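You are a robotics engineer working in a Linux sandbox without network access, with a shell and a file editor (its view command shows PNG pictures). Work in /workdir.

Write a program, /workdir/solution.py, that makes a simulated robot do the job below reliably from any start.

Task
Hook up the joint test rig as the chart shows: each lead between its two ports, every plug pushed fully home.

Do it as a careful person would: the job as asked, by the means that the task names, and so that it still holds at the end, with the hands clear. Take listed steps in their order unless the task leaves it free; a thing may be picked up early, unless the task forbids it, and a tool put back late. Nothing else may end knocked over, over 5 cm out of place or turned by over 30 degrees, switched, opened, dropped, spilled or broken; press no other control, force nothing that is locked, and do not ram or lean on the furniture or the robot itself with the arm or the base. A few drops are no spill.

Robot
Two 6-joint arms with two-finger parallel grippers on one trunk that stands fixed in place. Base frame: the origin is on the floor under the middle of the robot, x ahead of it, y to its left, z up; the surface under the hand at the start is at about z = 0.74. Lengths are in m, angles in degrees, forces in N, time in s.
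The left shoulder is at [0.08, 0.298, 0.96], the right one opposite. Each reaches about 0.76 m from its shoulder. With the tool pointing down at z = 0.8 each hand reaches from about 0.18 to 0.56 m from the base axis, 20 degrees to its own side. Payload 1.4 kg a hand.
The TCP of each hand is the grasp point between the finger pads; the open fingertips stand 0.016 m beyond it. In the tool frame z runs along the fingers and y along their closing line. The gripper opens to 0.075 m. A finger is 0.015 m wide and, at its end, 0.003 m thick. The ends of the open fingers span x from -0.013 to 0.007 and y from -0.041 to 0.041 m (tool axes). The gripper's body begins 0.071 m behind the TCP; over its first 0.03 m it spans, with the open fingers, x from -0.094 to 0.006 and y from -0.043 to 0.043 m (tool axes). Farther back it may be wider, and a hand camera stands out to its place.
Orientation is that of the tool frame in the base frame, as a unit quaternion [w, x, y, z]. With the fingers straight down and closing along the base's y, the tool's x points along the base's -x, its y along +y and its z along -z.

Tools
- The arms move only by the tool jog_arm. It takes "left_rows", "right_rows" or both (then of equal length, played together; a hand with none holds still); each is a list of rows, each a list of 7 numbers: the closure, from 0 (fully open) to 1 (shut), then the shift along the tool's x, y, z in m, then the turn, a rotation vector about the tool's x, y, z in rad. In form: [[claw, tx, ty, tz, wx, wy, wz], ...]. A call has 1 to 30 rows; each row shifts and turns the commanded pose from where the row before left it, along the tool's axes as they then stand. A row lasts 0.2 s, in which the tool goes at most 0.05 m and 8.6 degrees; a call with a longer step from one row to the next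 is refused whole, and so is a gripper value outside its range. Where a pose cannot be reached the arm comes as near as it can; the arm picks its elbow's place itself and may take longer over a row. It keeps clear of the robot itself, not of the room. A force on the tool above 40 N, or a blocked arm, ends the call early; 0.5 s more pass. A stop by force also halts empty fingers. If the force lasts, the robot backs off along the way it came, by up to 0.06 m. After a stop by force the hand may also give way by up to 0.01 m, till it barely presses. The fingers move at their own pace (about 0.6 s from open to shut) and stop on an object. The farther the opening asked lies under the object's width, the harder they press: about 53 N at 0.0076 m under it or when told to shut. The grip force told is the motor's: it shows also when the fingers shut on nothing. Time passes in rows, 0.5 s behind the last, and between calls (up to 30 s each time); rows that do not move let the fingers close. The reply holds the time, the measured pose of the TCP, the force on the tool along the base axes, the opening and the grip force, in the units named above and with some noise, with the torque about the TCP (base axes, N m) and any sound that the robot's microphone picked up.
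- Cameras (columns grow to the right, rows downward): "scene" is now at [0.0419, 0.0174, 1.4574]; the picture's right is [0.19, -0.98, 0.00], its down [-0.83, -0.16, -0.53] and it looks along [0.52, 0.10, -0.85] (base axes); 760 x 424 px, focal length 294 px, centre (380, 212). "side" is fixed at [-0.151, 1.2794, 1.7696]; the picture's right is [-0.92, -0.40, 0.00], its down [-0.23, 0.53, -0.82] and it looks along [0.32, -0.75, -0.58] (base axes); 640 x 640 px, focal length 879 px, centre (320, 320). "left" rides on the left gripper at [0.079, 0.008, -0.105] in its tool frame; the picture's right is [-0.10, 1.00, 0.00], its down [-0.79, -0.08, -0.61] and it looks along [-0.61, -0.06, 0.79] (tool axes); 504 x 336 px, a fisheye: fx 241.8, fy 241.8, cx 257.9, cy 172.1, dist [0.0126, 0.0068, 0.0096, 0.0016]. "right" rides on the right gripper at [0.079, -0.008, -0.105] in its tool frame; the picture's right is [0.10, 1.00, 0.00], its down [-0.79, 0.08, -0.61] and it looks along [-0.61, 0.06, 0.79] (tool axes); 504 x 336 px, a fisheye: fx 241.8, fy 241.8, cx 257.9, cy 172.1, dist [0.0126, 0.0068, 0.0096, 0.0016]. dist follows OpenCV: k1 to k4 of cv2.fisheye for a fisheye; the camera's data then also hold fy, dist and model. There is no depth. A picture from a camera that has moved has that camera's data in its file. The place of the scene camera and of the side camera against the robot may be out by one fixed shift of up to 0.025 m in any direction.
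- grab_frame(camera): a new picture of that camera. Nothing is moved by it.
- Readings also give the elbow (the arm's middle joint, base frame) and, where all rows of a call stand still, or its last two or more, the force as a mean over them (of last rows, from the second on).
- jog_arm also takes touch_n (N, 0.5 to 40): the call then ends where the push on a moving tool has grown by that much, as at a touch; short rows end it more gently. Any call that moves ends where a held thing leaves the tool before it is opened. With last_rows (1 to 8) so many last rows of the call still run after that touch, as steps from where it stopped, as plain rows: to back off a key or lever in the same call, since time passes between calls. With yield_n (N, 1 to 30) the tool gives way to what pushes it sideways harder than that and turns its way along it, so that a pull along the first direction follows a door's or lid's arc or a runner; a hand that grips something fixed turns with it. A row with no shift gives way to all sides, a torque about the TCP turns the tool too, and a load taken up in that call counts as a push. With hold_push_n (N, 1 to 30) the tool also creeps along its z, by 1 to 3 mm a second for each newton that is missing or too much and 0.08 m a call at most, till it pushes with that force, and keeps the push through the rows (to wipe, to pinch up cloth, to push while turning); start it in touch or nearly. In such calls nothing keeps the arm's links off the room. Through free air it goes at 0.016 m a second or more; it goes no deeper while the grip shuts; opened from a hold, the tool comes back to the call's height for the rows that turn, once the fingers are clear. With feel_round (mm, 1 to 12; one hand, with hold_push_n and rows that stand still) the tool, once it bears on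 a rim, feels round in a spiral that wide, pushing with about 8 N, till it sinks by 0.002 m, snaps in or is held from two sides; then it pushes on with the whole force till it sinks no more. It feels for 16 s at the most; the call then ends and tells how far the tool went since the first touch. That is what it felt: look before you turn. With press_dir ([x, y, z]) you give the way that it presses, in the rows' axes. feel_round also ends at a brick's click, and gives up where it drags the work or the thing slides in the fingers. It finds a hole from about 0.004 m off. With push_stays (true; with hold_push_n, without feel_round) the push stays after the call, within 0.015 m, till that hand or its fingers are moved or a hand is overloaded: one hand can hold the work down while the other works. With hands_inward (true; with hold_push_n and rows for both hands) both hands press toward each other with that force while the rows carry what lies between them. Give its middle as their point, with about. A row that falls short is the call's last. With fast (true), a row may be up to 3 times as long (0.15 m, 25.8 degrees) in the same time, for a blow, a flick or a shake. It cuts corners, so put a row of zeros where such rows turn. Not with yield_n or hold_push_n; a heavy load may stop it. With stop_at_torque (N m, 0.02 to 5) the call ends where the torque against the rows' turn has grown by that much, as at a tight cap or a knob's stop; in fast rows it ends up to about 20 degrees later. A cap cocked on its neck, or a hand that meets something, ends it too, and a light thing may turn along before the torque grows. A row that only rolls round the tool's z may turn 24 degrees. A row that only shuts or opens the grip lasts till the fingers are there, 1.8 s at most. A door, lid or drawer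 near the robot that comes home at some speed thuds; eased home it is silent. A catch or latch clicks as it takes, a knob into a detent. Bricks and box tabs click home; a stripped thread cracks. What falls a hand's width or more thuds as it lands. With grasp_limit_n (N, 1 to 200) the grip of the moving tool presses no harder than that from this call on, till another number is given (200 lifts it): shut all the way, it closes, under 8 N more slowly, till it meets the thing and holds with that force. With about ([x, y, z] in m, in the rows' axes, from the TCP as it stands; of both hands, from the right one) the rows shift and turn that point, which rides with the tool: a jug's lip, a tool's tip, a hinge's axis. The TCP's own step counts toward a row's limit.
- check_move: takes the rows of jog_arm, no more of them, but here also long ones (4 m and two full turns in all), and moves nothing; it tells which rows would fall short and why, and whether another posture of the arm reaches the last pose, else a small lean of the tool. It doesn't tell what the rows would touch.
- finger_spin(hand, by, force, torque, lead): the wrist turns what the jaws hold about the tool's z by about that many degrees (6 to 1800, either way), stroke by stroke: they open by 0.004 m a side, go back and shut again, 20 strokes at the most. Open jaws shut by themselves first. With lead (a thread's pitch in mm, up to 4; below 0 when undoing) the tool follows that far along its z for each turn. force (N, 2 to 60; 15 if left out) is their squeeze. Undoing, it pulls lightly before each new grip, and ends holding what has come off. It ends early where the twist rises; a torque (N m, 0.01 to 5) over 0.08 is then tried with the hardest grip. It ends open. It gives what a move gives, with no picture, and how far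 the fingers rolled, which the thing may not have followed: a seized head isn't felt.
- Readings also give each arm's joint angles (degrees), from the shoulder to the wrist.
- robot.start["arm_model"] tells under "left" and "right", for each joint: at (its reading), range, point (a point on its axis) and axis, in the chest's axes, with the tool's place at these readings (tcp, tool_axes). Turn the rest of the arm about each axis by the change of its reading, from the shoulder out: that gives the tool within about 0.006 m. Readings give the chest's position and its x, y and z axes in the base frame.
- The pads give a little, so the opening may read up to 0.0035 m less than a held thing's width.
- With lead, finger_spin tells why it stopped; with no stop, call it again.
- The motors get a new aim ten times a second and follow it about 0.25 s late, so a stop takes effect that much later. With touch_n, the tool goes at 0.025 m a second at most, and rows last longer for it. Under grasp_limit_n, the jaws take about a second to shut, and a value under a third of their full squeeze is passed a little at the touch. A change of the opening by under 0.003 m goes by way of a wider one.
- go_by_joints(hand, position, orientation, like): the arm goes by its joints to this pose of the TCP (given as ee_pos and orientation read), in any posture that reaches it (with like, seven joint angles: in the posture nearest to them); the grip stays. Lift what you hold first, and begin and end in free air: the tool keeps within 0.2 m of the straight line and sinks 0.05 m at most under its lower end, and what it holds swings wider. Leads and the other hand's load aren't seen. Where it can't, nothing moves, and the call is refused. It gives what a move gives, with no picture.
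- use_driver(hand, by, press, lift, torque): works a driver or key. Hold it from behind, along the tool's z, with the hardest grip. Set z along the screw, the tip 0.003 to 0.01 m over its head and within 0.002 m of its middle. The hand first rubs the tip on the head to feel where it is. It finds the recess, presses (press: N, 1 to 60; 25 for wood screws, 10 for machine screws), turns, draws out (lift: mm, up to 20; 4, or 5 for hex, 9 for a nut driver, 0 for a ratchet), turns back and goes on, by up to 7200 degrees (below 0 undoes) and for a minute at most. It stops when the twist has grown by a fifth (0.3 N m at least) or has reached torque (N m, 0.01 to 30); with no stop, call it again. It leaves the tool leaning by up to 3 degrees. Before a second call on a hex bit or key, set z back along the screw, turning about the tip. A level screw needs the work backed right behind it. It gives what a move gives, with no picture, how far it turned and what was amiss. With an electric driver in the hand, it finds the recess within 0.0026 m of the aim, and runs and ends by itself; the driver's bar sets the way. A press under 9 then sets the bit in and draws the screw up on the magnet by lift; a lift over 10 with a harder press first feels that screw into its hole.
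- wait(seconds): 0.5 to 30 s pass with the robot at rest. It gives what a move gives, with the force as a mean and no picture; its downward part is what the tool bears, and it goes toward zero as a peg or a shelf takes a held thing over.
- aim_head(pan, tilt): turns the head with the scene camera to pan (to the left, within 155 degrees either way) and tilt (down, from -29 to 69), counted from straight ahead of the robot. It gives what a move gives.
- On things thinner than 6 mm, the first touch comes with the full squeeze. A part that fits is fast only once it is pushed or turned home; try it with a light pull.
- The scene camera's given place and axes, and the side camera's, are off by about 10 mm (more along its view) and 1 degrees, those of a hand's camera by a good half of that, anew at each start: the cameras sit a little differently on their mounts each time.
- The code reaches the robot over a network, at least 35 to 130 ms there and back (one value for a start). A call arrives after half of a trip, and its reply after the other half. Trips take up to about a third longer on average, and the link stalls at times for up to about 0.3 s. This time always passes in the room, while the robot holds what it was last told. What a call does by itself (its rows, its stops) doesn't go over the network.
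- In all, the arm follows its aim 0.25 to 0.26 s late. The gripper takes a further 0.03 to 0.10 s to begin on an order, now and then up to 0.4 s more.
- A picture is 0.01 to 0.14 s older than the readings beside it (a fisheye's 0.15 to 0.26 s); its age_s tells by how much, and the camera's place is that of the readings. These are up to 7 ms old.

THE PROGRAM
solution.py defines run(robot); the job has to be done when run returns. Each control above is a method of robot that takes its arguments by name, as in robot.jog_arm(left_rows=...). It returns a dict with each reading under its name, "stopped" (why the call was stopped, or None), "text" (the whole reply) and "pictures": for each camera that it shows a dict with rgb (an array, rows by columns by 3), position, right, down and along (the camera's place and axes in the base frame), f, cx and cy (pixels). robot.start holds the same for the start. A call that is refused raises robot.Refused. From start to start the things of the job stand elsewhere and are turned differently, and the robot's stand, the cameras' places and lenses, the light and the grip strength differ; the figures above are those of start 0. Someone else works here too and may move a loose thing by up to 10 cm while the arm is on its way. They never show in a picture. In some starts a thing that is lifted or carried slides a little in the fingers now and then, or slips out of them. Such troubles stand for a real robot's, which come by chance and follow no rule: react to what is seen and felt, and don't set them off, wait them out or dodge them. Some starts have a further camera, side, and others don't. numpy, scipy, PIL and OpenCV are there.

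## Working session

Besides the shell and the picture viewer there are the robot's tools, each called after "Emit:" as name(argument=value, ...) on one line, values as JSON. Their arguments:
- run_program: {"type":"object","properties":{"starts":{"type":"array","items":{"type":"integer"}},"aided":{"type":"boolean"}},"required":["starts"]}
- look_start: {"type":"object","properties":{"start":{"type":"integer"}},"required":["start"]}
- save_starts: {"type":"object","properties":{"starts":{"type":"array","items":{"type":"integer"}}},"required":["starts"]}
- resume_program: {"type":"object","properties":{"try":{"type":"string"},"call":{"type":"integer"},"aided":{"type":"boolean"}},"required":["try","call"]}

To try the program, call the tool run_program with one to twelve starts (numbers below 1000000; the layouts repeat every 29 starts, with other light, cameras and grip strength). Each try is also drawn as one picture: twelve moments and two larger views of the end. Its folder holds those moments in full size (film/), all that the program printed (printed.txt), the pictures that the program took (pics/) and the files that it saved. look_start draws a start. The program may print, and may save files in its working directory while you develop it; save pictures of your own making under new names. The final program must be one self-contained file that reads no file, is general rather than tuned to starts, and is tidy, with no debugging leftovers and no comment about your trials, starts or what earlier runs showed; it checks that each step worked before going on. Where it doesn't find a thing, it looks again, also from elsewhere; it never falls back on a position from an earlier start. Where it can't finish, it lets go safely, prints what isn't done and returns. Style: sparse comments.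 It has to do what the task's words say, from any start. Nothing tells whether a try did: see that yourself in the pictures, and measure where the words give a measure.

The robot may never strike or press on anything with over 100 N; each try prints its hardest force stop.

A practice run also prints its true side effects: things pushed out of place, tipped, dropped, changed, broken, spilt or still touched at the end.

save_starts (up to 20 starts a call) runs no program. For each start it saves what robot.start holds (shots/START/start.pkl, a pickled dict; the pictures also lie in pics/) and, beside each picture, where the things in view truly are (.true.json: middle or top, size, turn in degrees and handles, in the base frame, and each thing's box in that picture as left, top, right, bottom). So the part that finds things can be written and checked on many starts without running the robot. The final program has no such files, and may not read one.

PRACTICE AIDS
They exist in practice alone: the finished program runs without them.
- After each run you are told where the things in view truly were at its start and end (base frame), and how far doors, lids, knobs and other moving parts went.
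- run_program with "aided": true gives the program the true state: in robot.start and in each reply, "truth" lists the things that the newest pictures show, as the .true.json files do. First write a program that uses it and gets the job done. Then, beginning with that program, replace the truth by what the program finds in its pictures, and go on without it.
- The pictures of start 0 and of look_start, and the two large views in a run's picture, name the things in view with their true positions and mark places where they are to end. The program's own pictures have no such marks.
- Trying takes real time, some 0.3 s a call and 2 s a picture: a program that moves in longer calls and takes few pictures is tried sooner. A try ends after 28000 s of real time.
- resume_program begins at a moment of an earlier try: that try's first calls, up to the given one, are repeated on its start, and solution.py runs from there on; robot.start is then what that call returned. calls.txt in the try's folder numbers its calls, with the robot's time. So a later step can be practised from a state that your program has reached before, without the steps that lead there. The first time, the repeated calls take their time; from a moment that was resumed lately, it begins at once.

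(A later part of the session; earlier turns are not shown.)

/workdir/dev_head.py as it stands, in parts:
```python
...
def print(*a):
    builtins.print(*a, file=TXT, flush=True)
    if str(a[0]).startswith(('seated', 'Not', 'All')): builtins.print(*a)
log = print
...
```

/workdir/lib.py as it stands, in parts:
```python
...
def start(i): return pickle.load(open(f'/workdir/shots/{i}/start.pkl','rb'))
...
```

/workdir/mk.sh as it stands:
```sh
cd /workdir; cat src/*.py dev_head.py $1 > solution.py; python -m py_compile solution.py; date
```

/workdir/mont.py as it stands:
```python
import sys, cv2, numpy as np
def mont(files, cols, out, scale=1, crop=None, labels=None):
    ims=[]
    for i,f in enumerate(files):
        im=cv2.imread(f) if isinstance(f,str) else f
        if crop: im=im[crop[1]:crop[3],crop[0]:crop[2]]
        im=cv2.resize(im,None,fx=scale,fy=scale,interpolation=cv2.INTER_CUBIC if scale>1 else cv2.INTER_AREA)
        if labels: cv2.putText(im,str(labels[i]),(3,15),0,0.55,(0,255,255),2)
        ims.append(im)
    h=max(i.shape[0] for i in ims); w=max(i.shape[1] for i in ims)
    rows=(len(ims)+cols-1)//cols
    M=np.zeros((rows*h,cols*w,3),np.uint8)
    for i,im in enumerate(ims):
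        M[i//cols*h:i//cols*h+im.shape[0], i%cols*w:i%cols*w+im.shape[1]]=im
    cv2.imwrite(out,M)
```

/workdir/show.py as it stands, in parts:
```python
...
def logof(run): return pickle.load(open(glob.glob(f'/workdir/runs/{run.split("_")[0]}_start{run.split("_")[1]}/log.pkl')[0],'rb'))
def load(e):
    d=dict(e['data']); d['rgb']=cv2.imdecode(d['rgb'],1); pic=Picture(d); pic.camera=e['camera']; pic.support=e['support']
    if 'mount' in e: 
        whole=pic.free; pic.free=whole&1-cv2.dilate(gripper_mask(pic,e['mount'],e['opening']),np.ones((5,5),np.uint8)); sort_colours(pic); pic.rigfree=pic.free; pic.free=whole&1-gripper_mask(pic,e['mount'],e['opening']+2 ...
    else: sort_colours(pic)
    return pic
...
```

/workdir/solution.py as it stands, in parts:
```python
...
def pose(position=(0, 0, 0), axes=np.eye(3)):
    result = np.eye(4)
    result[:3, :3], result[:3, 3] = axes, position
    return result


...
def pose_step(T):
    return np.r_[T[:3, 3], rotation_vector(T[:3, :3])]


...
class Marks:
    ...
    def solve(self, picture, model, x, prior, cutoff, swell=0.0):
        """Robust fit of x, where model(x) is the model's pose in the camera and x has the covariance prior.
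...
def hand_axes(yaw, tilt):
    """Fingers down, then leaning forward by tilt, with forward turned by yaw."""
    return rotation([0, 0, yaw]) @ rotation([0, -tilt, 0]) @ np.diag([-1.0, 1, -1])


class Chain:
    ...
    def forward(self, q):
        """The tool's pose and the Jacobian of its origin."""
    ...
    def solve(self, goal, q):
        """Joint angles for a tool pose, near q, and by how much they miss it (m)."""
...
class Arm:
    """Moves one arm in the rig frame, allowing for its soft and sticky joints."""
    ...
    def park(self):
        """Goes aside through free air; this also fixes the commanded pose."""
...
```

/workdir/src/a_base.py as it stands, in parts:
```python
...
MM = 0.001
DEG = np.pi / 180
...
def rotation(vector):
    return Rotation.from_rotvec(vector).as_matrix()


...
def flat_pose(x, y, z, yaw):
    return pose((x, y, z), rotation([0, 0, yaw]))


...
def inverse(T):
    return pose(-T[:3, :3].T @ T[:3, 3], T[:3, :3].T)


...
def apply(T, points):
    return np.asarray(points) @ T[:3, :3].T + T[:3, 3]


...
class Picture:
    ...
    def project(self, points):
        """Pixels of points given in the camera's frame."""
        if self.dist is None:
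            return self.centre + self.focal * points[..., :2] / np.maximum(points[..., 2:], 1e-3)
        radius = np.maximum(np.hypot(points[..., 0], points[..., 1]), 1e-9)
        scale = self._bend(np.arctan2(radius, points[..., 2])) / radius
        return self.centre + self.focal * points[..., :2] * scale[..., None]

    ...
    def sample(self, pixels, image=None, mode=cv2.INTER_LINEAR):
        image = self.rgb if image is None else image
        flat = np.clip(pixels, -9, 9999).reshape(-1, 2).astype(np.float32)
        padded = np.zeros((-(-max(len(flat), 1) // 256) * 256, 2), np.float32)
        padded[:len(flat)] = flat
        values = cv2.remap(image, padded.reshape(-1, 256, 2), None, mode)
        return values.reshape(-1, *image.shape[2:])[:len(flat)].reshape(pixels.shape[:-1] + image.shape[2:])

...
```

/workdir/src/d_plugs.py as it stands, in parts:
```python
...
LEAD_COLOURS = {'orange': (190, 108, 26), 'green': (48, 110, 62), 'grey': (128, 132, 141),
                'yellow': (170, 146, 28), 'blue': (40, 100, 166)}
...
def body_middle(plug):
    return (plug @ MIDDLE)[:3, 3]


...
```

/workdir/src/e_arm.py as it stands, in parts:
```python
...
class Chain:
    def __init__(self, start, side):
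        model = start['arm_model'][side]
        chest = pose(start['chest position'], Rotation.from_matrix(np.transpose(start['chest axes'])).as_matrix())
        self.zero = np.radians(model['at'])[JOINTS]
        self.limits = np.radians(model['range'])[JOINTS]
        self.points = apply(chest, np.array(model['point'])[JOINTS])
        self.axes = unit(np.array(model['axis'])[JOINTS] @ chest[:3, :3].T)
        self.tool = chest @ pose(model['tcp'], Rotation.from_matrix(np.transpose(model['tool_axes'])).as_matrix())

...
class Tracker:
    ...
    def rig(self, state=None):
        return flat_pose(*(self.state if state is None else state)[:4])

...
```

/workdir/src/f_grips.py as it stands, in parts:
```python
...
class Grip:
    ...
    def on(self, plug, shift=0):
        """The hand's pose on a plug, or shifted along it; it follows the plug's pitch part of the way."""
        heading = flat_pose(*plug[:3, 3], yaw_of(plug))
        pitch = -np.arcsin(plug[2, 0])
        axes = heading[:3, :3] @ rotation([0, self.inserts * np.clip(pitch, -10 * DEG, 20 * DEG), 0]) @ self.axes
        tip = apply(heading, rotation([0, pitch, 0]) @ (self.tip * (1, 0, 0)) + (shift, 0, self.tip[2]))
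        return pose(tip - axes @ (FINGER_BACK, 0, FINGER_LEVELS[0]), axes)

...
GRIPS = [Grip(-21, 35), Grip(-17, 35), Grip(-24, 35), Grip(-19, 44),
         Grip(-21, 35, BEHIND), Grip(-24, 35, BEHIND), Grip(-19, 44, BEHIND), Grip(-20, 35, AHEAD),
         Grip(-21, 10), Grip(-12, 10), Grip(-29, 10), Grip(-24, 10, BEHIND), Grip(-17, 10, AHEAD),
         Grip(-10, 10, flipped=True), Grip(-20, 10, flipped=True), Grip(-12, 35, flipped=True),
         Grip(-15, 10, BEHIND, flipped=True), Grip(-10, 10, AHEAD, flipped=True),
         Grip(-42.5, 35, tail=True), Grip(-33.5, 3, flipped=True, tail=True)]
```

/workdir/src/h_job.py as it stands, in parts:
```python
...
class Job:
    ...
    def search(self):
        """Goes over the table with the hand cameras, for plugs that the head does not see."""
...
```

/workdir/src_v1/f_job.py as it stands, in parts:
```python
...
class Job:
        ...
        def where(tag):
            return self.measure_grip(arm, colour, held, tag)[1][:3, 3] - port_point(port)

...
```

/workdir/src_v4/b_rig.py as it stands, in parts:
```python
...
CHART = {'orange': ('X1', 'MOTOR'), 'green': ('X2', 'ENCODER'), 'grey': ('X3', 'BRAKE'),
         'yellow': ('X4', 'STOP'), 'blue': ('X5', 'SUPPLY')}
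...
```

```bash
cd /workdir && cat > t61.py <<'E'
from show import *
import re
GX,GY=np.arange(-0.33,-0.02,1.5*MM),np.arange(-0.4,0.45,1.5*MM)
def crossings(scene):
    x,y=np.meshgrid(GX,GY,indexing='ij')
    px=scene.project(apply(inverse(scene.camera),np.stack([x,y,0*x+5*MM],-1)))
    tint=scene.sample(px,scene.tint); out={}
    def kern(a):
        k=np.zeros((21,21),np.float32)
        for r in np.arange(4,10,0.5): k[int(round(10+r*np.sin(a))),int(round(10+r*np.cos(a)))]+=1
        return k/k.sum()
    A=np.arange(0,180,15)*DEG; R={}
    for c in LEAD_COLOURS:
        m=scene.sample(px,scene.maps[c])
        r=np.array([np.minimum(cv2.filter2D(m,-1,kern(a)),cv2.filter2D(m,-1,kern(a+np.pi))) for a in A])
        R[c]=(r.max(0),r.argmax(0))
    for a,b in itertools.combinations(LEAD_COLOURS,2):
        both=cv2.GaussianBlur(R[a][0]*R[b][0],(0,0),1)
        for i,j in np.argwhere((both==cv2.dilate(both,np.ones((11,11))))&(both>0.06)):
            ref=[]
            for c in (a,b):
                an=A[R[c][1][i,j]]; k=(kern(an)+kern(an+np.pi))/2
                ref.append(cv2.filter2D(tint,-1,k)[i,j])
            d=ref[0]-ref[1]; t=(tint[i,j]-ref[1])@d/(d@d)
            out.setdefault((a,b),[]).append((round(float(t),2),round(float(both[i,j]),2)))
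    return out
if __name__=='__main__':
  for f in sorted(glob.glob('runs/02[23]_start*/log.pkl')):
    L=pickle.load(open(f,'rb')); S=[e for e in L if e['tag']=='survey']
    steps=[l.split()[:3] for l in open(f[:-3]+'txt') if l.startswith(('left','right'))]
    ev=[]
    for e,n,st in zip(S,S[1:],steps):
        for c in CHART:
            a=[p for cc,p in e['loose'] if cc==c]; b=[p for cc,p in n['loose'] if cc==c]
            if c!=st[1] and len(a)==2 and b:
                d=max(min(np.linalg.norm(body_middle(p)-body_middle(q)) for q in b) for p in a)
                if d>0.02: ev.append(f'{st[1]}>{c} {d*1e3:.0f}')
    X=crossings(load(S[0]))
    print(f[5:-8],'|',' '.join(s[1][:4] for k,s in enumerate(steps) if k==0 or s[1]!=steps[k-1][1]),'|',ev)
    print('     ',' '.join(f'{a[:4]}/{b[:4]}:'+','.join(f'{t}({s})' for t,s in v) for (a,b),v in X.items()))
E
python t61.py
```

```text
022_start29 | blue oran grey gree yell | ['orange>grey 63']
      oran/grey:1.06(0.22),1.05(0.2) oran/yell:nan(0.06),nan(0.06),nan(0.07),nan(0.07),nan(0.08),nan(0.08),nan(0.07),0.08(0.07),nan(0.08),-0.03(0.06) gree/yell:0.55(0.2),0.59(0.18) grey/blue:0.34(0.08)
022_start32 | grey gree oran blue oran yell | ['blue>orange 184']
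      oran/gree:0.94(0.38) oran/yell:3.12(0.13),-0.16(0.09),-0.22(0.1),0.08(0.09),nan(0.1),nan(0.08),0.31(0.09),-0.11(0.06),0.01(0.1),0.09(0.09),nan(0.09),nan(0.1),-0.3(0.1),nan(0.1),0.21(0.1),nan(0.11),nan(0.11),1.28(0.09),-0.38(0.07),1.88(0.08),nan(0.07),-0.05(0.11) oran/blue:0.92(0.09) gree/grey:0.53(0.42),0.15(0.48)
022_start35 | blue oran gree grey yell | ['blue>orange 35']
      oran/grey:1.04(0.31),1.0(0.37),1.15(0.08) oran/yell:nan(0.09),nan(0.07),nan(0.08),nan(0.08),-1.56(0.06),nan(0.06),nan(0.08),nan(0.08),nan(0.06),nan(0.07),nan(0.08),nan(0.08),nan(0.1),nan(0.07),nan(0.1),1.07(0.08),nan(0.07) oran/blue:0.98(0.42) grey/yell:-0.06(0.21)
022_start36 | oran blue gree grey yell | ['orange>grey 80']
      oran/grey:0.61(0.23),1.08(0.19) oran/yell:0.08(0.06),0.28(0.06),nan(0.08),0.21(0.07),nan(0.08),-0.12(0.07),0.52(0.07),nan(0.07),0.25(0.07),nan(0.08),0.18(0.07),nan(0.07),-0.0(0.07),-0.04(0.08),nan(0.08),nan(0.09),-0.46(0.08),nan(0.09),-1.82(0.07) gree/grey:0.17(0.33),1.14(0.32) gree/blue:-0.05(0.31)
022_start37 | oran grey blue gree yell | ['orange>grey 63']
      oran/yell:0.27(0.08),nan(0.06),nan(0.06),0.27(0.06),-0.27(0.07),nan(0.06),3.21(0.1),-1.28(0.1),nan(0.07),2.25(0.11),-1.48(0.07),1.87(0.1) gree/blue:0.14(0.53)
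022_start39 | oran grey gree blue yell | ['orange>grey 80', 'orange>grey 29']
      oran/grey:0.1(0.16),0.36(0.32) oran/yell:nan(0.07),nan(0.07),nan(0.07),nan(0.06),nan(0.06),-9.5(0.08),nan(0.07) gree/blue:0.87(0.3)
022_start40 | grey oran gree blue yell | []
      oran/grey:0.96(0.06),-0.02(0.08) oran/yell:nan(0.07),nan(0.07),nan(0.07),nan(0.08),nan(0.06),0.28(0.09),0.36(0.08),-4.21(0.06) gree/grey:-0.02(0.1),0.24(0.09) gree/blue:0.83(0.1)
022_start41 | gree blue grey oran yell | ['green>blue 73']
      oran/yell:0.39(0.08),0.04(0.09),nan(0.1),0.04(0.08),nan(0.07),nan(0.09),nan(0.09),nan(0.1),nan(0.08),-0.83(0.08),nan(0.08),nan(0.09),nan(0.09),nan(0.09),nan(0.1),nan(0.07),1.28(0.08),nan(0.08) gree/blue:-0.05(0.16),0.95(0.08)
022_start43 | blue oran grey gree yell | ['blue>orange 79', 'blue>grey 29', 'blue>yellow 36']
      oran/grey:0.82(0.06),1.18(0.06),0.76(0.1),0.53(0.08),0.97(0.13),0.96(0.13) oran/yell:-0.84(0.09),-0.26(0.08),nan(0.06),nan(0.06),nan(0.06),4.02(0.07),nan(0.07) oran/blue:0.91(0.31) grey/yell:0.08(0.15),0.07(0.12) grey/blue:0.88(0.22)
022_start47 | blue oran grey gree yell | []
      oran/grey:1.02(0.45),0.98(0.46) oran/yell:0.37(0.07),nan(0.07),nan(0.08),nan(0.07),nan(0.07),nan(0.08),nan(0.07),nan(0.09),nan(0.08),nan(0.08),nan(0.08),-0.95(0.08),nan(0.08),nan(0.08),2.14(0.08),3.5(0.07) oran/blue:0.1(0.09),0.27(0.18) gree/grey:0.04(0.06)
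023_start33 | grey gree oran blue yell blue yell | ['green>yellow 74', 'green>blue 30', 'blue>yellow 93']
      oran/yell:0.29(0.06),-0.4(0.07),0.06(0.07),nan(0.08),-0.01(0.08),nan(0.08),nan(0.08),4.18(0.06),0.15(0.08),0.36(0.08),nan(0.08),-2.69(0.08),nan(0.07),0.65(0.08) oran/blue:0.24(0.1) gree/grey:1.04(0.11),1.54(0.18) gree/blue:0.05(0.18) grey/yell:0.14(0.3) yell/blue:0.21(0.45)
023_start34 | oran grey gree yell blue | ['orange>grey 48', 'orange>grey 28', 'grey>blue 21', 'grey>blue 49', 'grey>blue 198']
      oran/grey:0.99(0.08),0.22(0.24) oran/yell:nan(0.06),nan(0.06),3.42(0.08),nan(0.07),-1.73(0.06) gree/blue:-0.15(0.14),0.09(0.24)
023_start38 | blue grey oran gree yell | []
      oran/yell:nan(0.06),nan(0.07),2.31(0.06),-1.62(0.09),-0.69(0.08) grey/yell:-0.25(0.08) grey/blue:0.16(0.06)
023_start42 | oran gree yell blue grey | ['orange>grey 80']
      oran/yell:-0.09(0.09),-0.4(0.09),0.53(0.09),-0.18(0.09),nan(0.06),nan(0.07),4.39(0.06),-3.11(0.06) gree/blue:0.91(0.29) grey/yell:-0.15(0.15)
023_start44 | gree yell blue grey oran | []
      oran/grey:1.06(0.07),1.01(0.07) oran/yell:nan(0.09),nan(0.09),nan(0.08),nan(0.06),nan(0.08),nan(0.09),nan(0.07),nan(0.09),nan(0.07),nan(0.09),nan(0.07),nan(0.06),-0.45(0.08) gree/grey:0.62(0.22),0.66(0.32) gree/blue:0.82(0.21) grey/yell:-0.1(0.17)
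023_start45 | grey oran gree blue yell | ['grey>orange 37']
      oran/grey:1.06(0.06) oran/yell:6.26(0.1),nan(0.1),-0.36(0.09),nan(0.08),nan(0.06),nan(0.08),nan(0.06),nan(0.09),-0.42(0.08),nan(0.09),1.11(0.08),1.09(0.09),0.51(0.07),0.51(0.08),0.75(0.1) gree/grey:-0.1(0.09),0.66(0.08),1.03(0.1),1.32(0.1) gree/blue:0.94(0.13) grey/yell:0.13(0.15)
023_start46 | blue gree grey oran yell | ['green>orange 37', 'grey>orange 68']
      oran/grey:0.94(0.07) oran/yell:6.46(0.1),79.21(0.1),nan(0.11),nan(0.1),nan(0.11),0.21(0.12),nan(0.1),-0.65(0.1),nan(0.1),0.3(0.09),nan(0.1),nan(0.08),nan(0.09),nan(0.11),nan(0.1),nan(0.06),-0.33(0.09) gree/grey:-0.03(0.24),-0.01(0.13) grey/yell:-0.0(0.09)
023_start48 | oran yell blue gree grey | []
      oran/grey:1.22(0.07) oran/yell:nan(0.07),nan(0.07),nan(0.06),nan(0.07),nan(0.06),nan(0.06),nan(0.07),nan(0.07),nan(0.09),nan(0.07),nan(0.06) gree/grey:0.51(0.39),0.3(0.34) gree/blue:0.05(0.26),-0.01(0.07) grey/yell:0.15(0.27),-0.25(0.13)
023_start51 | oran grey gree | ['orange>grey 69', 'green>yellow 140']
      oran/grey:0.99(0.1) oran/yell:nan(0.08),nan(0.06) gree/yell:0.66(0.16),-0.13(0.11)
023_start55 | gree oran blue grey yell gree | []
      oran/yell:nan(0.07),nan(0.09),-0.02(0.1),-0.15(0.09),nan(0.08),nan(0.09),nan(0.07),nan(0.08),nan(0.07),nan(0.07),nan(0.07),-0.62(0.06),nan(0.06),0.34(0.08)
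023_start59 | yell blue oran gree grey | ['blue>orange 74']
      oran/grey:0.52(0.24),1.02(0.15) oran/yell:0.06(0.07),nan(0.08),-1.6(0.07) oran/blue:0.87(0.36) gree/grey:0.72(0.46),0.92(0.48) grey/yell:-0.08(0.23)
023_start60 | grey oran blue gree yell | ['blue>green 39']
      oran/grey:0.02(0.11),0.01(0.3),-0.01(0.23) oran/yell:-65.13(0.07),nan(0.08),0.07(0.08),0.61(0.08),-0.03(0.07),nan(0.08),nan(0.07),nan(0.06),0.32(0.08),0.09(0.07),nan(0.07) gree/grey:-0.03(0.17),0.93(0.25) gree/blue:0.94(0.22) grey/yell:0.98(0.27)/workdir/t61.py:24: RuntimeWarning: invalid value encountered in scalar divide
  d=ref[0]-ref[1]; t=(tint[i,j]-ref[1])@d/(d@d)
```

```bash
cd /workdir && cp -r src src_v5 && cat > dev_probe.py <<'E'

import pickle
def run(robot):
    rnd=np.random.default_rng(1); out=[]
    arms=[Arm(robot,'left'),Arm(robot,'right')]
    for a in arms: a.park()
    for a in arms:
        n=0
        while n<350:
            high=rnd.random()<0.25
            p=(rnd.uniform(0.24,0.45),a.sign*rnd.uniform(-0.2,0.25),rnd.uniform(0.8,1.26) if high else rnd.uniform(0.75,0.87))
            yaw=rnd.uniform(-110,110)*DEG; tilt=rnd.uniform(0,50)*DEG+high*rnd.uniform(0,45)*DEG
            T=pose(p,hand_axes(yaw,tilt))
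            turn=np.arctan2(p[1]-a.chain.points[0,1],p[0]-a.chain.points[0,0])
            q,miss=a.chain.solve(T,np.array([turn,0.5,1.7,0.5,1.57,np.clip(turn-yaw,-1.8,1.8)]))
            m=np.r_[q-a.chain.limits[:,0],a.chain.limits[:,1]-q,q[2]-52*DEG].min()
            if miss>MM or m<2*DEG: continue
            n+=1
            rows=[];c=a.command
            for s in np.linspace(0,1,7)[1:]:
                g=a.chain.forward(a.q+(q-a.q)*s)[0]; rows.append([0.6,*pose_step(inverse(c)@g).tolist()]); c=g
            try: t=robot.check_move(**{a.side+'_rows':rows})['text']
            except robot.Refused as e: t='REFUSED '+str(e)
            out.append((a.side,T,q,t))
    pickle.dump((out,{k:v for k,v in robot.start.items() if k!='pictures'}),open('probe.pkl','wb'))
E
cat src/*.py dev_probe.py > solution.py; python -m py_compile solution.py
```

```text
(no output)
```

Emit:
run_program(starts=[0])

```text
start 0: the program ran to its end; ended at 94 s after 702 calls; force stops 0; side effects: none; picture: runs/024_start0/film.png
truly, at the start (base frame, m): orange lead middle [0.264, 0.119, 0.743]; orange plug middle [0.383, 0.179, 0.748], turned -81.0 degrees; orange plug middle [0.396, 0.1, 0.748], turned -81.0 degrees; green lead middle [0.306, -0.05, 0.745]; green plug middle [0.425, 0.021, 0.748], turned -74.0 degrees; green plug middle [0.431, -0.057, 0.749], turned -75.0 degrees; grey lead middle [0.263, 0.332, 0.743]; grey plug middle [0.378, 0.398, 0.748], turned -78.0 degrees; grey plug middle [0.395, 0.32, 0.748], turned -78.0 degrees; yellow lead middle [0.363, -0.112, 0.744]; yellow plug middle [0.492, -0.144, 0.748], turned -122.0 degrees; yellow plug middle [0.451, -0.212, 0.748], turned -121.0 degrees; blue lead middle [0.37, 0.21, 0.746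]; blue plug middle [0.499, 0.181, 0.748], turned -122.0 degrees; blue plug middle [0.457, 0.113, 0.748], turned -122.0 degrees; manifold middle [0.308, -0.348, 0.746], turned -80.0 degrees
truly, at the end (base frame, m): orange lead middle [0.264, 0.119, 0.743]; orange plug middle [0.383, 0.179, 0.748], turned -81.0 degrees; orange plug middle [0.396, 0.1, 0.748], turned -81.0 degrees; green lead middle [0.306, -0.05, 0.745]; green plug middle [0.425, 0.021, 0.748], turned -74.0 degrees; green plug middle [0.431, -0.057, 0.749], turned -75.0 degrees; grey lead middle [0.263, 0.332, 0.743]; grey plug middle [0.378, 0.398, 0.748], turned -78.0 degrees; grey plug middle [0.395, 0.32, 0.748], turned -78.0 degrees; yellow lead middle [0.363, -0.112, 0.744]; yellow plug middle [0.492, -0.144, 0.748], turned -122.0 degrees; yellow plug middle [0.451, -0.212, 0.748], turned -121.0 degrees; blue lead middle [0.37, 0.21, 0.746]; blue plug middle [0.499, 0.181, 0.748], turned -122.0 degrees; blue plug middle [0.457, 0.113, 0.748], turned -122.0 degrees; coupling middle [0.308, -0.468, 0.749], turned -70.0 degrees
```

```bash
cd /workdir && sh mk.sh; cat > t62.py <<'E'
from lib import *
import re,collections
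out,st=pickle.load(open('runs/024_start0/probe.pkl','rb'))
C=collections.Counter(re.sub(r'[-\d.]+','#',o[3])[:230] for o in out)
for k,v in C.most_common(12): print(v,k.replace('\n',' | '))
m=st['arm_model']['left']
print(np.array(m['point']),np.array(m['at']),np.array(m['tcp']))
E
python t62.py
```

```text
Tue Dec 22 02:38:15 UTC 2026
655 every row is in reach
21 right hand would fall short: row # (row #: the arm would meet the robot's body; short by # m and # degrees; no clear posture reaches the last pose from here; it does with the tool turned by [#, #, #] degrees about the base axes)
19 left hand would fall short: row # (row #: the arm would meet the robot's body; short by # m and # degrees; no clear posture reaches the last pose from here; it does with the tool turned by [#, #, #] degrees about the base axes)
3 left hand would fall short: row #, # (row #: the arm would meet the robot's body; short by # m and # degrees; no clear posture reaches the last pose from here; it does with the tool turned by [#, #, #] degrees about the base axes)
1 left hand would fall short: row #, # (row #: the arm would meet the robot's body; short by # m and # degrees; no clear posture reaches the last pose from here)
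1 left hand would fall short: row # (row #: the arm would meet the robot's body; short by # m and # degrees; no clear posture reaches the last pose from here)
[[ 0.06  0.3  -0.04]
 [ 0.08  0.3   0.  ]
 [ 0.08  0.3   0.  ]
 [ 0.08  0.3   0.26]
 [ 0.33  0.27  0.26]
 [ 0.37  0.27  0.19]
 [ 0.33  0.27  0.16]] [  6.32   0.23   0.   103.34  76.07  90.54   6.08] [0.29 0.27 0.02]
```

```bash
cd /workdir && cat > t62.py <<'E'
from lib import *
import re,collections
from scipy.optimize import minimize
out,st=pickle.load(open('runs/024_start0/probe.pkl','rb'))
ch={s:Chain(st,s) for s in ('left','right')}
def pts(c,q):
    T=np.eye(4);P=[]
    for ax,p,a in zip(c.axes,c.points,q-c.zero):
        P.append(apply(T,p)); R=rotation(ax*a); T=T@pose(p-R@p,R)
    return np.array(P)
Y=np.array(['body' in o[3] for o in out]); P=np.array([pts(ch[o[0]],o[2]) for o in out]); T=np.array([o[1] for o in out])
for k in range(2,6):
    best=[]
    for cx in np.arange(-0.1,0.1,0.01):
      for wy in np.arange(0,0.16,0.01):
        d=np.hypot(P[:,k,0]-cx,np.maximum(np.abs(P[:,k,1])-wy,0))
        ths=np.sort(d); e=[((d<t)!=Y).sum() for t in ths[:150]]
        best.append((min(e),round(cx,2),round(wy,2),round(ths[np.argmin(e)],3)))
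    print(k,sorted(best)[:3],Y.sum())
for o,p in zip(out,P):
    if 'body' in o[3]: print(o[0][0],p[3],p[4],p[5],o[1][:3,3],re.search(r'short by ([\d.]+)',o[3])[1])
E
python t62.py
```

```text
2 [(np.int64(32), np.float64(-0.01), np.float64(0.0), np.float64(0.187)), (np.int64(33), np.float64(-0.1), np.float64(0.02), np.float64(0.246)), (np.int64(33), np.float64(-0.08), np.float64(0.03), np.float64(0.224))] 45
3 [(np.int64(40), np.float64(-0.1), np.float64(0.1), np.float64(0.247)), (np.int64(40), np.float64(-0.1), np.float64(0.11), np.float64(0.247)), (np.int64(40), np.float64(-0.1), np.float64(0.12), np.float64(0.242))] 45
4 [(np.int64(39), np.float64(-0.1), np.float64(0.09), np.float64(0.29)), (np.int64(39), np.float64(-0.1), np.float64(0.1), np.float64(0.289)), (np.int64(39), np.float64(-0.1), np.float64(0.11), np.float64(0.289))] 45
5 [(np.int64(38), np.float64(-0.08), np.float64(0.07), np.float64(0.282)), (np.int64(38), np.float64(-0.07), np.float64(0.07), np.float64(0.273)), (np.int64(38), np.float64(-0.06), np.float64(0.07), np.float64(0.263))] 45
l [0.2  0.2  1.03] [0.26 0.15 0.99] [0.25 0.18 0.94] [0.29 0.18 0.81] 0.023
l [0.23 0.18 1.01] [0.28 0.15 0.95] [0.26 0.17 0.91] [0.25 0.17 0.77] 0.021
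l [0.12 0.2  1.02] [0.17 0.14 1.04] [0.18 0.12 0.99] [0.26 0.03 0.92] 0.005
l [0.14 0.11 1.06] [0.17 0.05 1.01] [0.19 0.09 0.98] [0.29 0.12 0.89] 0.038
l [0.16 0.23 1.  ] [0.22 0.19 0.95] [0.21 0.22 0.9 ] [0.24 0.23 0.77] 0.025
l [0.2  0.09 0.99] [0.23 0.05 0.93] [0.23 0.09 0.89] [0.26 0.1  0.76] 0.009
l [ 0.18 -0.07  1.03] [ 0.19 -0.1   0.95] [ 0.2  -0.06  0.93] [ 0.26 -0.03  0.8 ] 0.076
l [0.23 0.18 1.  ] [0.29 0.14 0.95] [0.27 0.16 0.9 ] [0.29 0.16 0.76] 0.032
l [0.2  0.13 0.99] [0.25 0.08 0.94] [0.25 0.11 0.89] [0.29 0.11 0.77] 0.04
l [0.17 0.01 0.99] [ 0.18 -0.    0.91] [0.19 0.05 0.9 ] [0.24 0.09 0.78] 0.017
l [ 0.17 -0.05  1.02] [ 0.19 -0.11  0.97] [ 0.21 -0.08  0.93] [ 0.28 -0.09  0.81] 0.075
l [ 0.16 -0.12  1.  ] [ 0.17 -0.19  0.95] [ 0.19 -0.16  0.91] [ 0.25 -0.17  0.79] 0.103
l [0.21 0.19 1.01] [0.27 0.14 0.97] [0.26 0.15 0.92] [0.3  0.13 0.79] 0.009
l [0.22 0.1  1.  ] [0.26 0.05 0.95] [0.26 0.08 0.91] [0.3  0.08 0.78] 0.028
l [0.18 0.26 0.97] [0.25 0.23 0.94] [0.24 0.23 0.89] [0.29 0.2  0.76] 0.014
l [0.2  0.15 1.02] [0.24 0.1  0.97] [0.24 0.14 0.93] [0.3  0.16 0.81] 0.028
l [0.19 0.16 1.02] [0.24 0.1  0.97] [0.23 0.11 0.92] [0.24 0.09 0.79] 0.016
l [ 0.21 -0.07  0.99] [ 0.22 -0.09  0.91] [ 0.22 -0.04  0.89] [ 0.24 -0.02  0.76] 0.07
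l [0.17 0.25 1.1 ] [0.24 0.23 1.06] [0.22 0.24 1.01] [0.25 0.23 0.87] 0.005
l [0.23 0.1  1.03] [0.24 0.08 0.95] [0.23 0.13 0.93] [0.27 0.17 0.8 ] 0.022
l [0.22 0.09 1.  ] [0.25 0.05 0.93] [0.24 0.09 0.9 ] [0.25 0.09 0.76] 0.058
l [0.1  0.13 0.95] [0.12 0.05 0.97] [0.14 0.05 0.92] [ 0.24 -0.02  0.85] 0.069
l [0.19 0.28 0.99] [0.25 0.27 0.94] [0.23 0.26 0.89] [0.25 0.24 0.76] 0.024
l [ 0.2  -0.    1.07] [ 0.22 -0.05  1.  ] [ 0.23 -0.01  0.98] [0.3  0.02 0.86] 0.011
r [0.25 0.11 1.  ] [0.27 0.16 0.93] [0.26 0.12 0.89] [0.25 0.12 0.75] 0.042
r [ 0.2  -0.06  0.99] [ 0.23 -0.02  0.93] [ 0.23 -0.06  0.89] [ 0.27 -0.07  0.76] 0.065
r [0.2  0.17 1.02] [0.21 0.19 0.94] [0.22 0.14 0.92] [0.26 0.11 0.79] 0.06
r [ 0.25 -0.1   1.02] [ 0.27 -0.07  0.95] [ 0.25 -0.12  0.92] [ 0.27 -0.13  0.78] 0.008
r [0.2  0.13 1.02] [0.21 0.15 0.94] [0.22 0.11 0.92] [0.26 0.09 0.79] 0.064
r [0.27 0.1  1.  ] [0.29 0.14 0.92] [0.28 0.1  0.89] [0.26 0.11 0.75] 0.015
r [0.18 0.05 0.99] [0.21 0.12 0.95] [0.22 0.11 0.9 ] [0.25 0.15 0.77] 0.028
r [ 0.12 -0.16  1.05] [ 0.15 -0.09  1.02] [ 0.16 -0.11  0.97] [ 0.24 -0.09  0.86] 0.021
r [0.19 0.09 1.04] [0.22 0.16 0.99] [0.23 0.13 0.94] [0.28 0.14 0.82] 0.05
r [0.22 0.17 1.01] [0.23 0.2  0.94] [0.23 0.16 0.91] [0.24 0.15 0.77] 0.048
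r [0.21 0.13 1.01] [0.23 0.19 0.96] [0.24 0.17 0.91] [0.28 0.18 0.78] 0.044
r [0.26 0.15 1.01] [0.28 0.19 0.94] [0.27 0.15 0.9 ] [0.27 0.15 0.77] 0.021
r [0.22 0.1  1.  ] [0.24 0.12 0.92] [0.23 0.08 0.9 ] [0.25 0.07 0.76] 0.057
r [0.25 0.06 0.99] [0.27 0.11 0.92] [0.27 0.07 0.89] [0.32 0.06 0.76] 0.005
r [0.18 0.09 1.02] [0.2  0.15 0.97] [0.21 0.13 0.92] [0.26 0.15 0.8 ] 0.08
r [0.2  0.12 1.01] [0.23 0.18 0.96] [0.23 0.15 0.91] [0.26 0.16 0.78] 0.064
r [0.13 0.05 1.05] [0.15 0.12 1.01] [0.17 0.08 0.99] [0.29 0.07 0.92] 0.025
r [ 0.21 -0.04  1.03] [0.24 0.01 0.96] [ 0.23 -0.02  0.92] [ 0.24 -0.02  0.78] 0.029
r [ 0.23 -0.21  0.99] [ 0.29 -0.18  0.94] [ 0.27 -0.19  0.9 ] [ 0.29 -0.19  0.76] 0.021
r [ 0.2  -0.03  1.04] [ 0.21 -0.    0.96] [ 0.21 -0.05  0.94] [ 0.24 -0.08  0.81] 0.027
r [0.22 0.08 0.98] [0.24 0.14 0.93] [0.25 0.11 0.89] [0.3  0.12 0.76] 0.038
```

```bash
cd /workdir && cat >> t62.py <<'E'
print()
import matplotlib; matplotlib.use('Agg'); import matplotlib.pyplot as plt
f,ax=plt.subplots(2,3,figsize=(17,10)); sg=np.array([1 if o[0]=='left' else -1 for o in out]); Q=np.array([o[2] for o in out])/DEG
for r,k in enumerate((2,3)):
    for a,(i,j) in zip(ax[r],((0,1),(0,2))):
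        v=P[:,k]*np.c_[0*sg+1,sg,0*sg+1]; a.scatter(v[:,i],v[:,j],c=np.where(Y,'r','b'),s=10); a.set_title(f'{k} {i}{j}')
ax[0,2].scatter(Q[:,0]*sg,Q[:,1],c=np.where(Y,'r','b'),s=10); ax[1,2].scatter(Q[:,1],Q[:,2],c=np.where(Y,'r','b'),s=10)
plt.tight_layout(); plt.savefig('v/a.png',dpi=80)
E
python t62.py | tail -1
```

```text
Traceback (most recent call last):
  File "/workdir/t62.py", line 23, in <module>
    import matplotlib; matplotlib.use('Agg'); import matplotlib.pyplot as plt
    ^^^^^^^^^^^^^^^^^
ModuleNotFoundError: No module named 'matplotlib'
```

View /workdir/v/a.png

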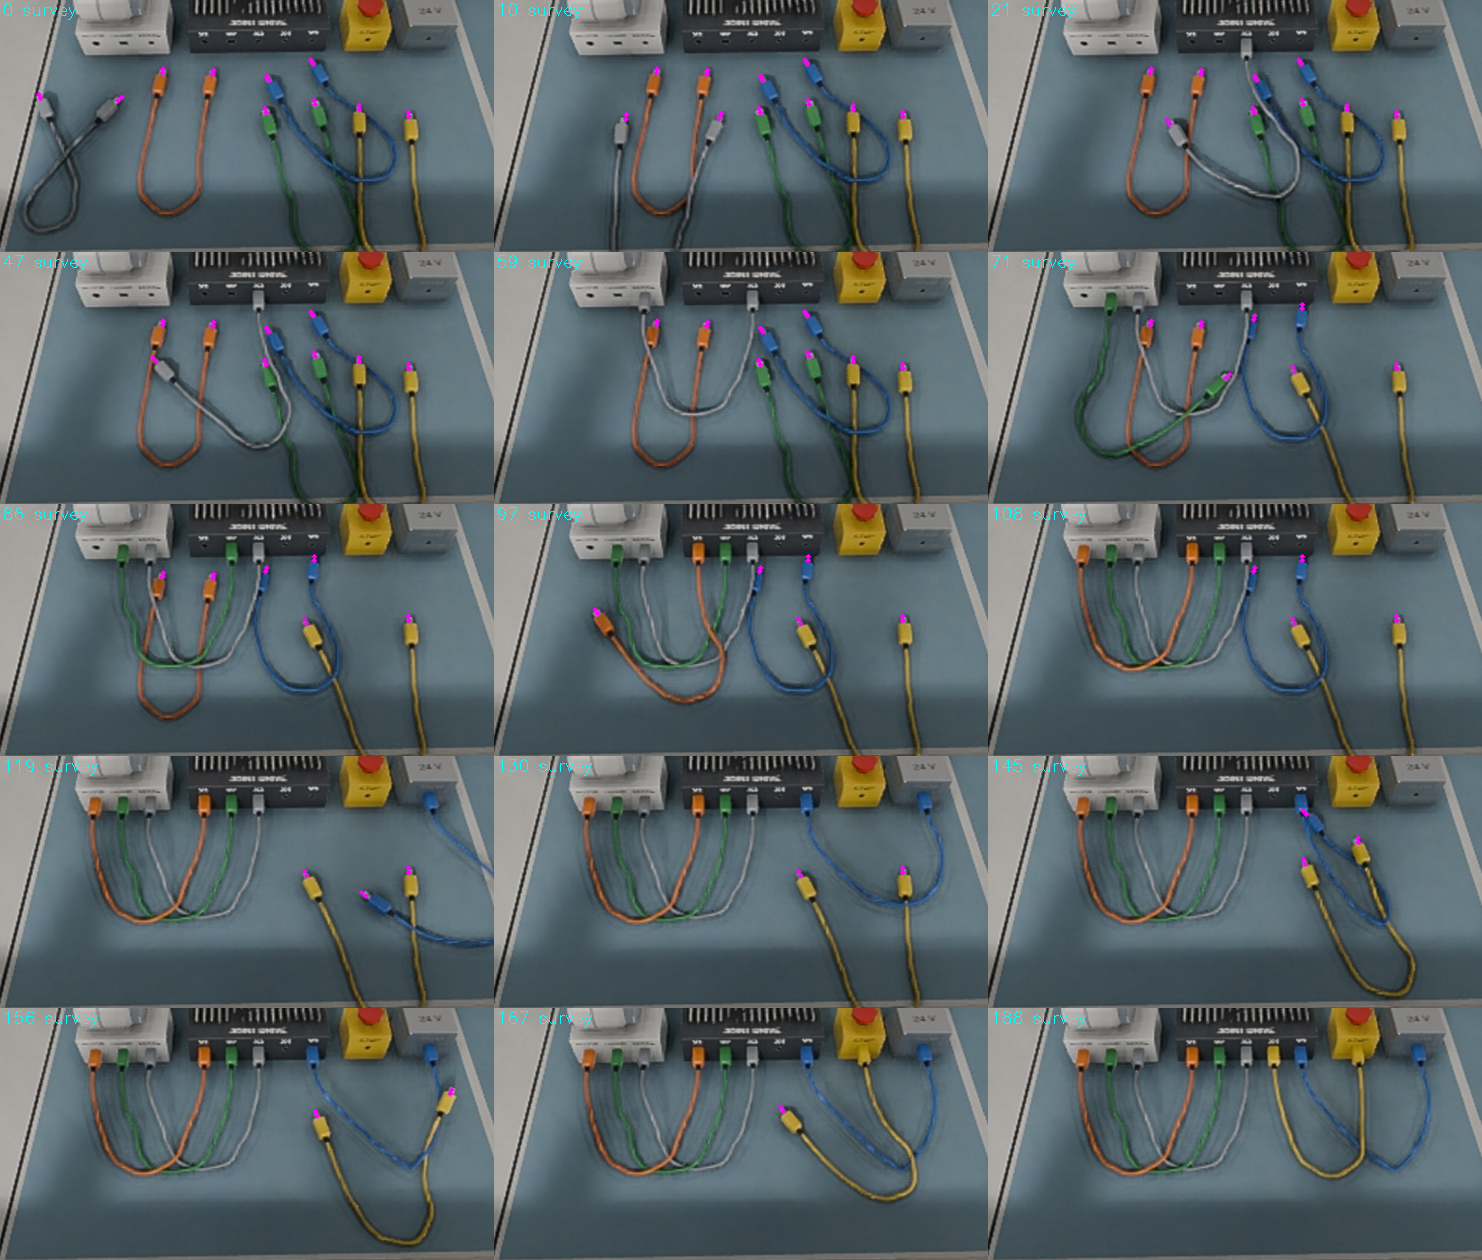

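```bash
cd /workdir && head -12 t62.py > t63.py && sed -i '/^for k in range/,$d' t63.py && cat >> t63.py <<'E'
sg=np.array([1 if o[0]=='left' else -1 for o in out]); Q=np.array([o[2] for o in out])/DEG
def sc(x,y,t):
    im=np.full((380,420,3),255,np.uint8); u=20+380*(x-x.min())/np.ptp(x); v=360-330*(y-y.min())/np.ptp(y)
    for a,b,c in zip(u,v,Y): cv2.circle(im,(int(a),int(b)),2+int(c),(0,0,255) if c else (200,100,0),-1)
    cv2.putText(im,f'{t} x{x.min():.2f}..{x.max():.2f} y{y.min():.2f}..{y.max():.2f}',(2,14),0,.45,(0,0,0)); return im
E_=P[:,2]
mont([sc(E_[:,0],E_[:,1]*sg,'elb xy'),sc(E_[:,0],E_[:,2],'elb xz'),sc(Q[:,0]*sg,Q[:,1],'q0q1'),sc(Q[:,1],Q[:,2],'q1q2'),sc(T[:,0,3],T[:,1,3]*sg,'tcp xy'),sc(T[:,0,3],T[:,2,3],'tcp xz')],3,'v/a.png')
E
python t63.py
```

```text
(no output)
```

View /workdir/v/a.png

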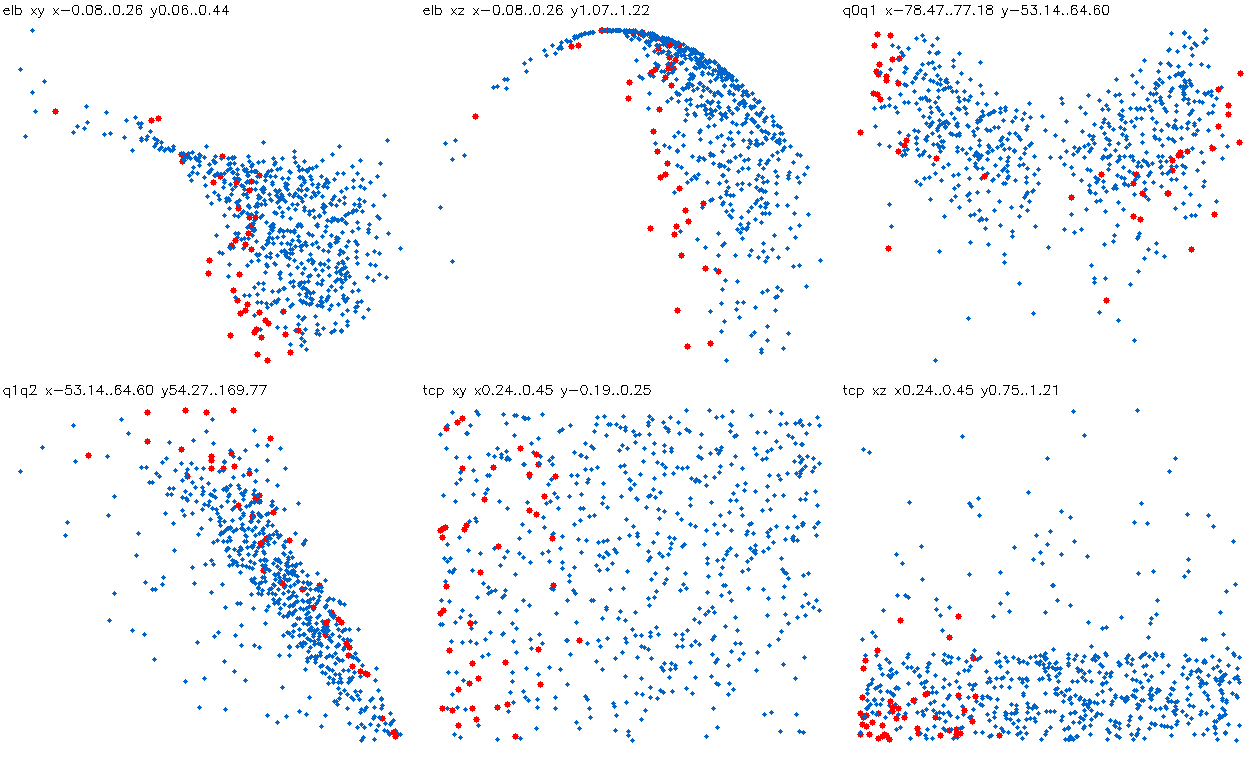

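```bash
cd /workdir && head -12 t62.py > t63.py && sed -i '/^for k in range/,$d' t63.py && cat >> t63.py <<'E'
sg=np.array([1 if o[0]=='left' else -1 for o in out]); Q=np.array([o[2] for o in out])/DEG
def sc(x,y,t):
    im=np.full((330,420,3),255,np.uint8); u=20+380*(x-x.min())/np.ptp(x); v=310-280*(y-y.min())/np.ptp(y)
    for a,b,c in zip(u,v,Y): cv2.circle(im,(int(a),int(b)),2+int(c),(0,0,255) if c else (200,100,0),-1)
    cv2.putText(im,f'{t} x{x.min():.2f}..{x.max():.2f} y{y.min():.2f}..{y.max():.2f}',(2,14),0,.45,(0,0,0)); return im
C=np.array([apply(t,(0.079,0,-0.105)) for t in T]); B=np.array([apply(t,(-0.09,0,-0.085)) for t in T])
mont([sc(C[:,0],C[:,1],'cam xy'),sc(C[:,0],C[:,2],'cam xz'),sc(B[:,0],B[:,1],'body xy'),sc(P[:,3,0],P[:,3,1],'w xy'),sc(P[:,3,0],P[:,3,2],'w xz'),sc(Q[:,3],Q[:,5]*sg,'q3q5')],3,'v/a.png')
E
python t63.py
```

```text
(no output)
```

View /workdir/v/a.png

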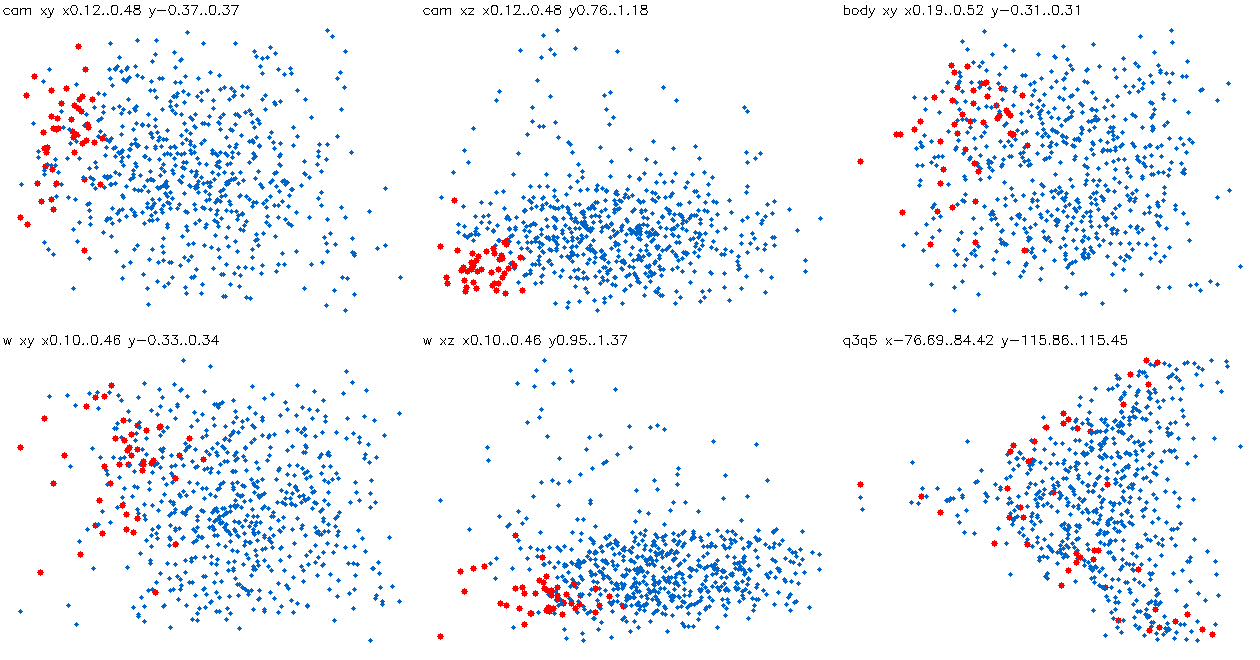

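```bash
cd /workdir && head -12 t62.py > t63.py && sed -i '/^for k in range/,$d' t63.py && cat >> t63.py <<'E'
res=[]
for px in (0.079,0.095,0.11):
  for pz in (-0.09,-0.105,-0.125,-0.145):
    C=np.array([apply(t,(px,0,pz)) for t in T])
    for x0 in np.arange(0.08,0.22,0.01):
      for z0 in np.arange(0.72,0.88,0.01):
        d=np.hypot(np.maximum(C[:,0]-x0,0),np.maximum(C[:,2]-z0,0)); ths=np.sort(d)[20:80]; e=[((d<t)!=Y).sum() for t in ths]
        res.append((int(min(e)),px,pz,round(float(x0),2),round(float(z0),2),round(float(ths[np.argmin(e)]),3)))
for r in sorted(res)[:8]: print(r)
print([r for r in sorted(res) if r[1:3]==(0.079,-0.105)][:4])
C=np.array([apply(t,(0.079,0,-0.105)) for t in T])
for k in np.argsort(C[:,0]):
    if C[k,0]<0.215 and C[k,0]>0.165 and C[k,2]<0.86: print(int(Y[k]),np.round(C[k]*1e3).astype(int),end=' ')
from show import logof
L=logof('023_51')
for k in (143,146,149):
    e=L[k]; rig=flat_pose(*e['state'][:4]); print(); print(rig[:3,3],e['state'][4:]/DEG,[apply(rig@GRIPS[g].on(e['plug'],s),(0.079,0,-0.105)) for g,s in ((0,0),(4,GRIPS[4].shift))])
E
python t63.py;  sed -n '496,520p' runs/023_start51/calls.txt | tr '\n' ';'
```

```text
(4, 0.079, -0.125, 0.16, 0.86, 0.017)
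(4, 0.079, -0.125, 0.17, 0.87, 0.007)
(4, 0.095, -0.125, 0.15, 0.85, 0.016)
(4, 0.095, -0.125, 0.16, 0.86, 0.006)
(5, 0.079, -0.145, 0.14, 0.86, 0.03)
(5, 0.079, -0.125, 0.14, 0.85, 0.036)
(5, 0.079, -0.125, 0.15, 0.85, 0.027)
(5, 0.079, -0.125, 0.15, 0.86, 0.026)
[(7, 0.079, -0.105, 0.16, 0.83, 0.028), (7, 0.079, -0.105, 0.17, 0.84, 0.025), (7, 0.079, -0.105, 0.18, 0.86, 0.003), (8, 0.079, -0.105, 0.12, 0.79, 0.08)]
1 [165 137 818] 1 [167 105 798] 1 [167  88 854] 1 [168  49 802] 1 [168 173 846] 0 [169 -78 859] 1 [170  96 791] 1 [172 331 801] 1 [172 166 822] 1 [173 190 837] 1 [175 159 844] 1 [176 198 839] 1 [176  73 811] 1 [ 178 -214  816] 1 [179 269 786] 1 [179  81 859] 1 [182 115 823] 0 [183 -19 848] 0 [ 184 -142  832] 1 [186 188 832] 1 [188  75 828] 0 [188 168 824] 0 [192  90 803] 1 [193 -38 840] 0 [194 138 854] 1 [195  86 791] 0 [195 155 839] 0 [197  94 813] 0 [199  61 815] 0 [200 -15 854] 0 [ 202 -127  821] 0 [203 -38 817] 0 [203 338 850] 0 [ 205 -101  830] 0 [207 273 801] 0 [207 268 830] 0 [210  49 836] 0 [211 -10 830] 0 [ 212 -133  842] 0 [212 301 855] 0 [213  49 802] 0 [213 152 812] 0 [214 -66 849] 0 [ 214 -103  860] 0 [ 215 -287  813] 0 [ 215 -254  824] 
[0.52 0.01 0.74] [-0.4   0.36  1.5   5.28 -1.84  0.9 ] [array([0.18, 0.01, 0.78]), array([0.15, 0.01, 0.78])]

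[0.52 0.01 0.74] [-0.53  0.37  1.66  5.15 -2.28  0.59] [array([0.18, 0.01, 0.78]), array([0.15, 0.01, 0.78])]

[0.52 0.01 0.74] [-0.53  0.29  1.62  5.2  -2.23  0.56] [array([0.18, 0.01, 0.79]), array([0.15, 0.01, 0.79])]
496 1061.0 s grab_frame;497 1072.2 s jog_arm;498 1072.3 s grab_frame;499 1075.7 s jog_arm;500 1075.8 s grab_frame;501 1077.5 s jog_arm;502 1079.5 s jog_arm;503 1081.3 s go_by_joints;504 1081.4 s grab_frame;505 1093.0 s jog_arm;506 1093.1 s grab_frame;507 1097.9 s jog_arm;508 1098.1 s grab_frame;509 1099.5 s jog_arm;510 1101.5 s jog_arm;511 1103.4 s go_by_joints;512 1103.5 s grab_frame;513 1113.8 s jog_arm;514 1114.1 s grab_frame;515 1119.4 s jog_arm;516 1119.5 s grab_frame;517 1121.2 s jog_arm;518 1123.2 s jog_arm;519 1125.1 s go_by_joints;520 1125.2 s grab_frame;
```

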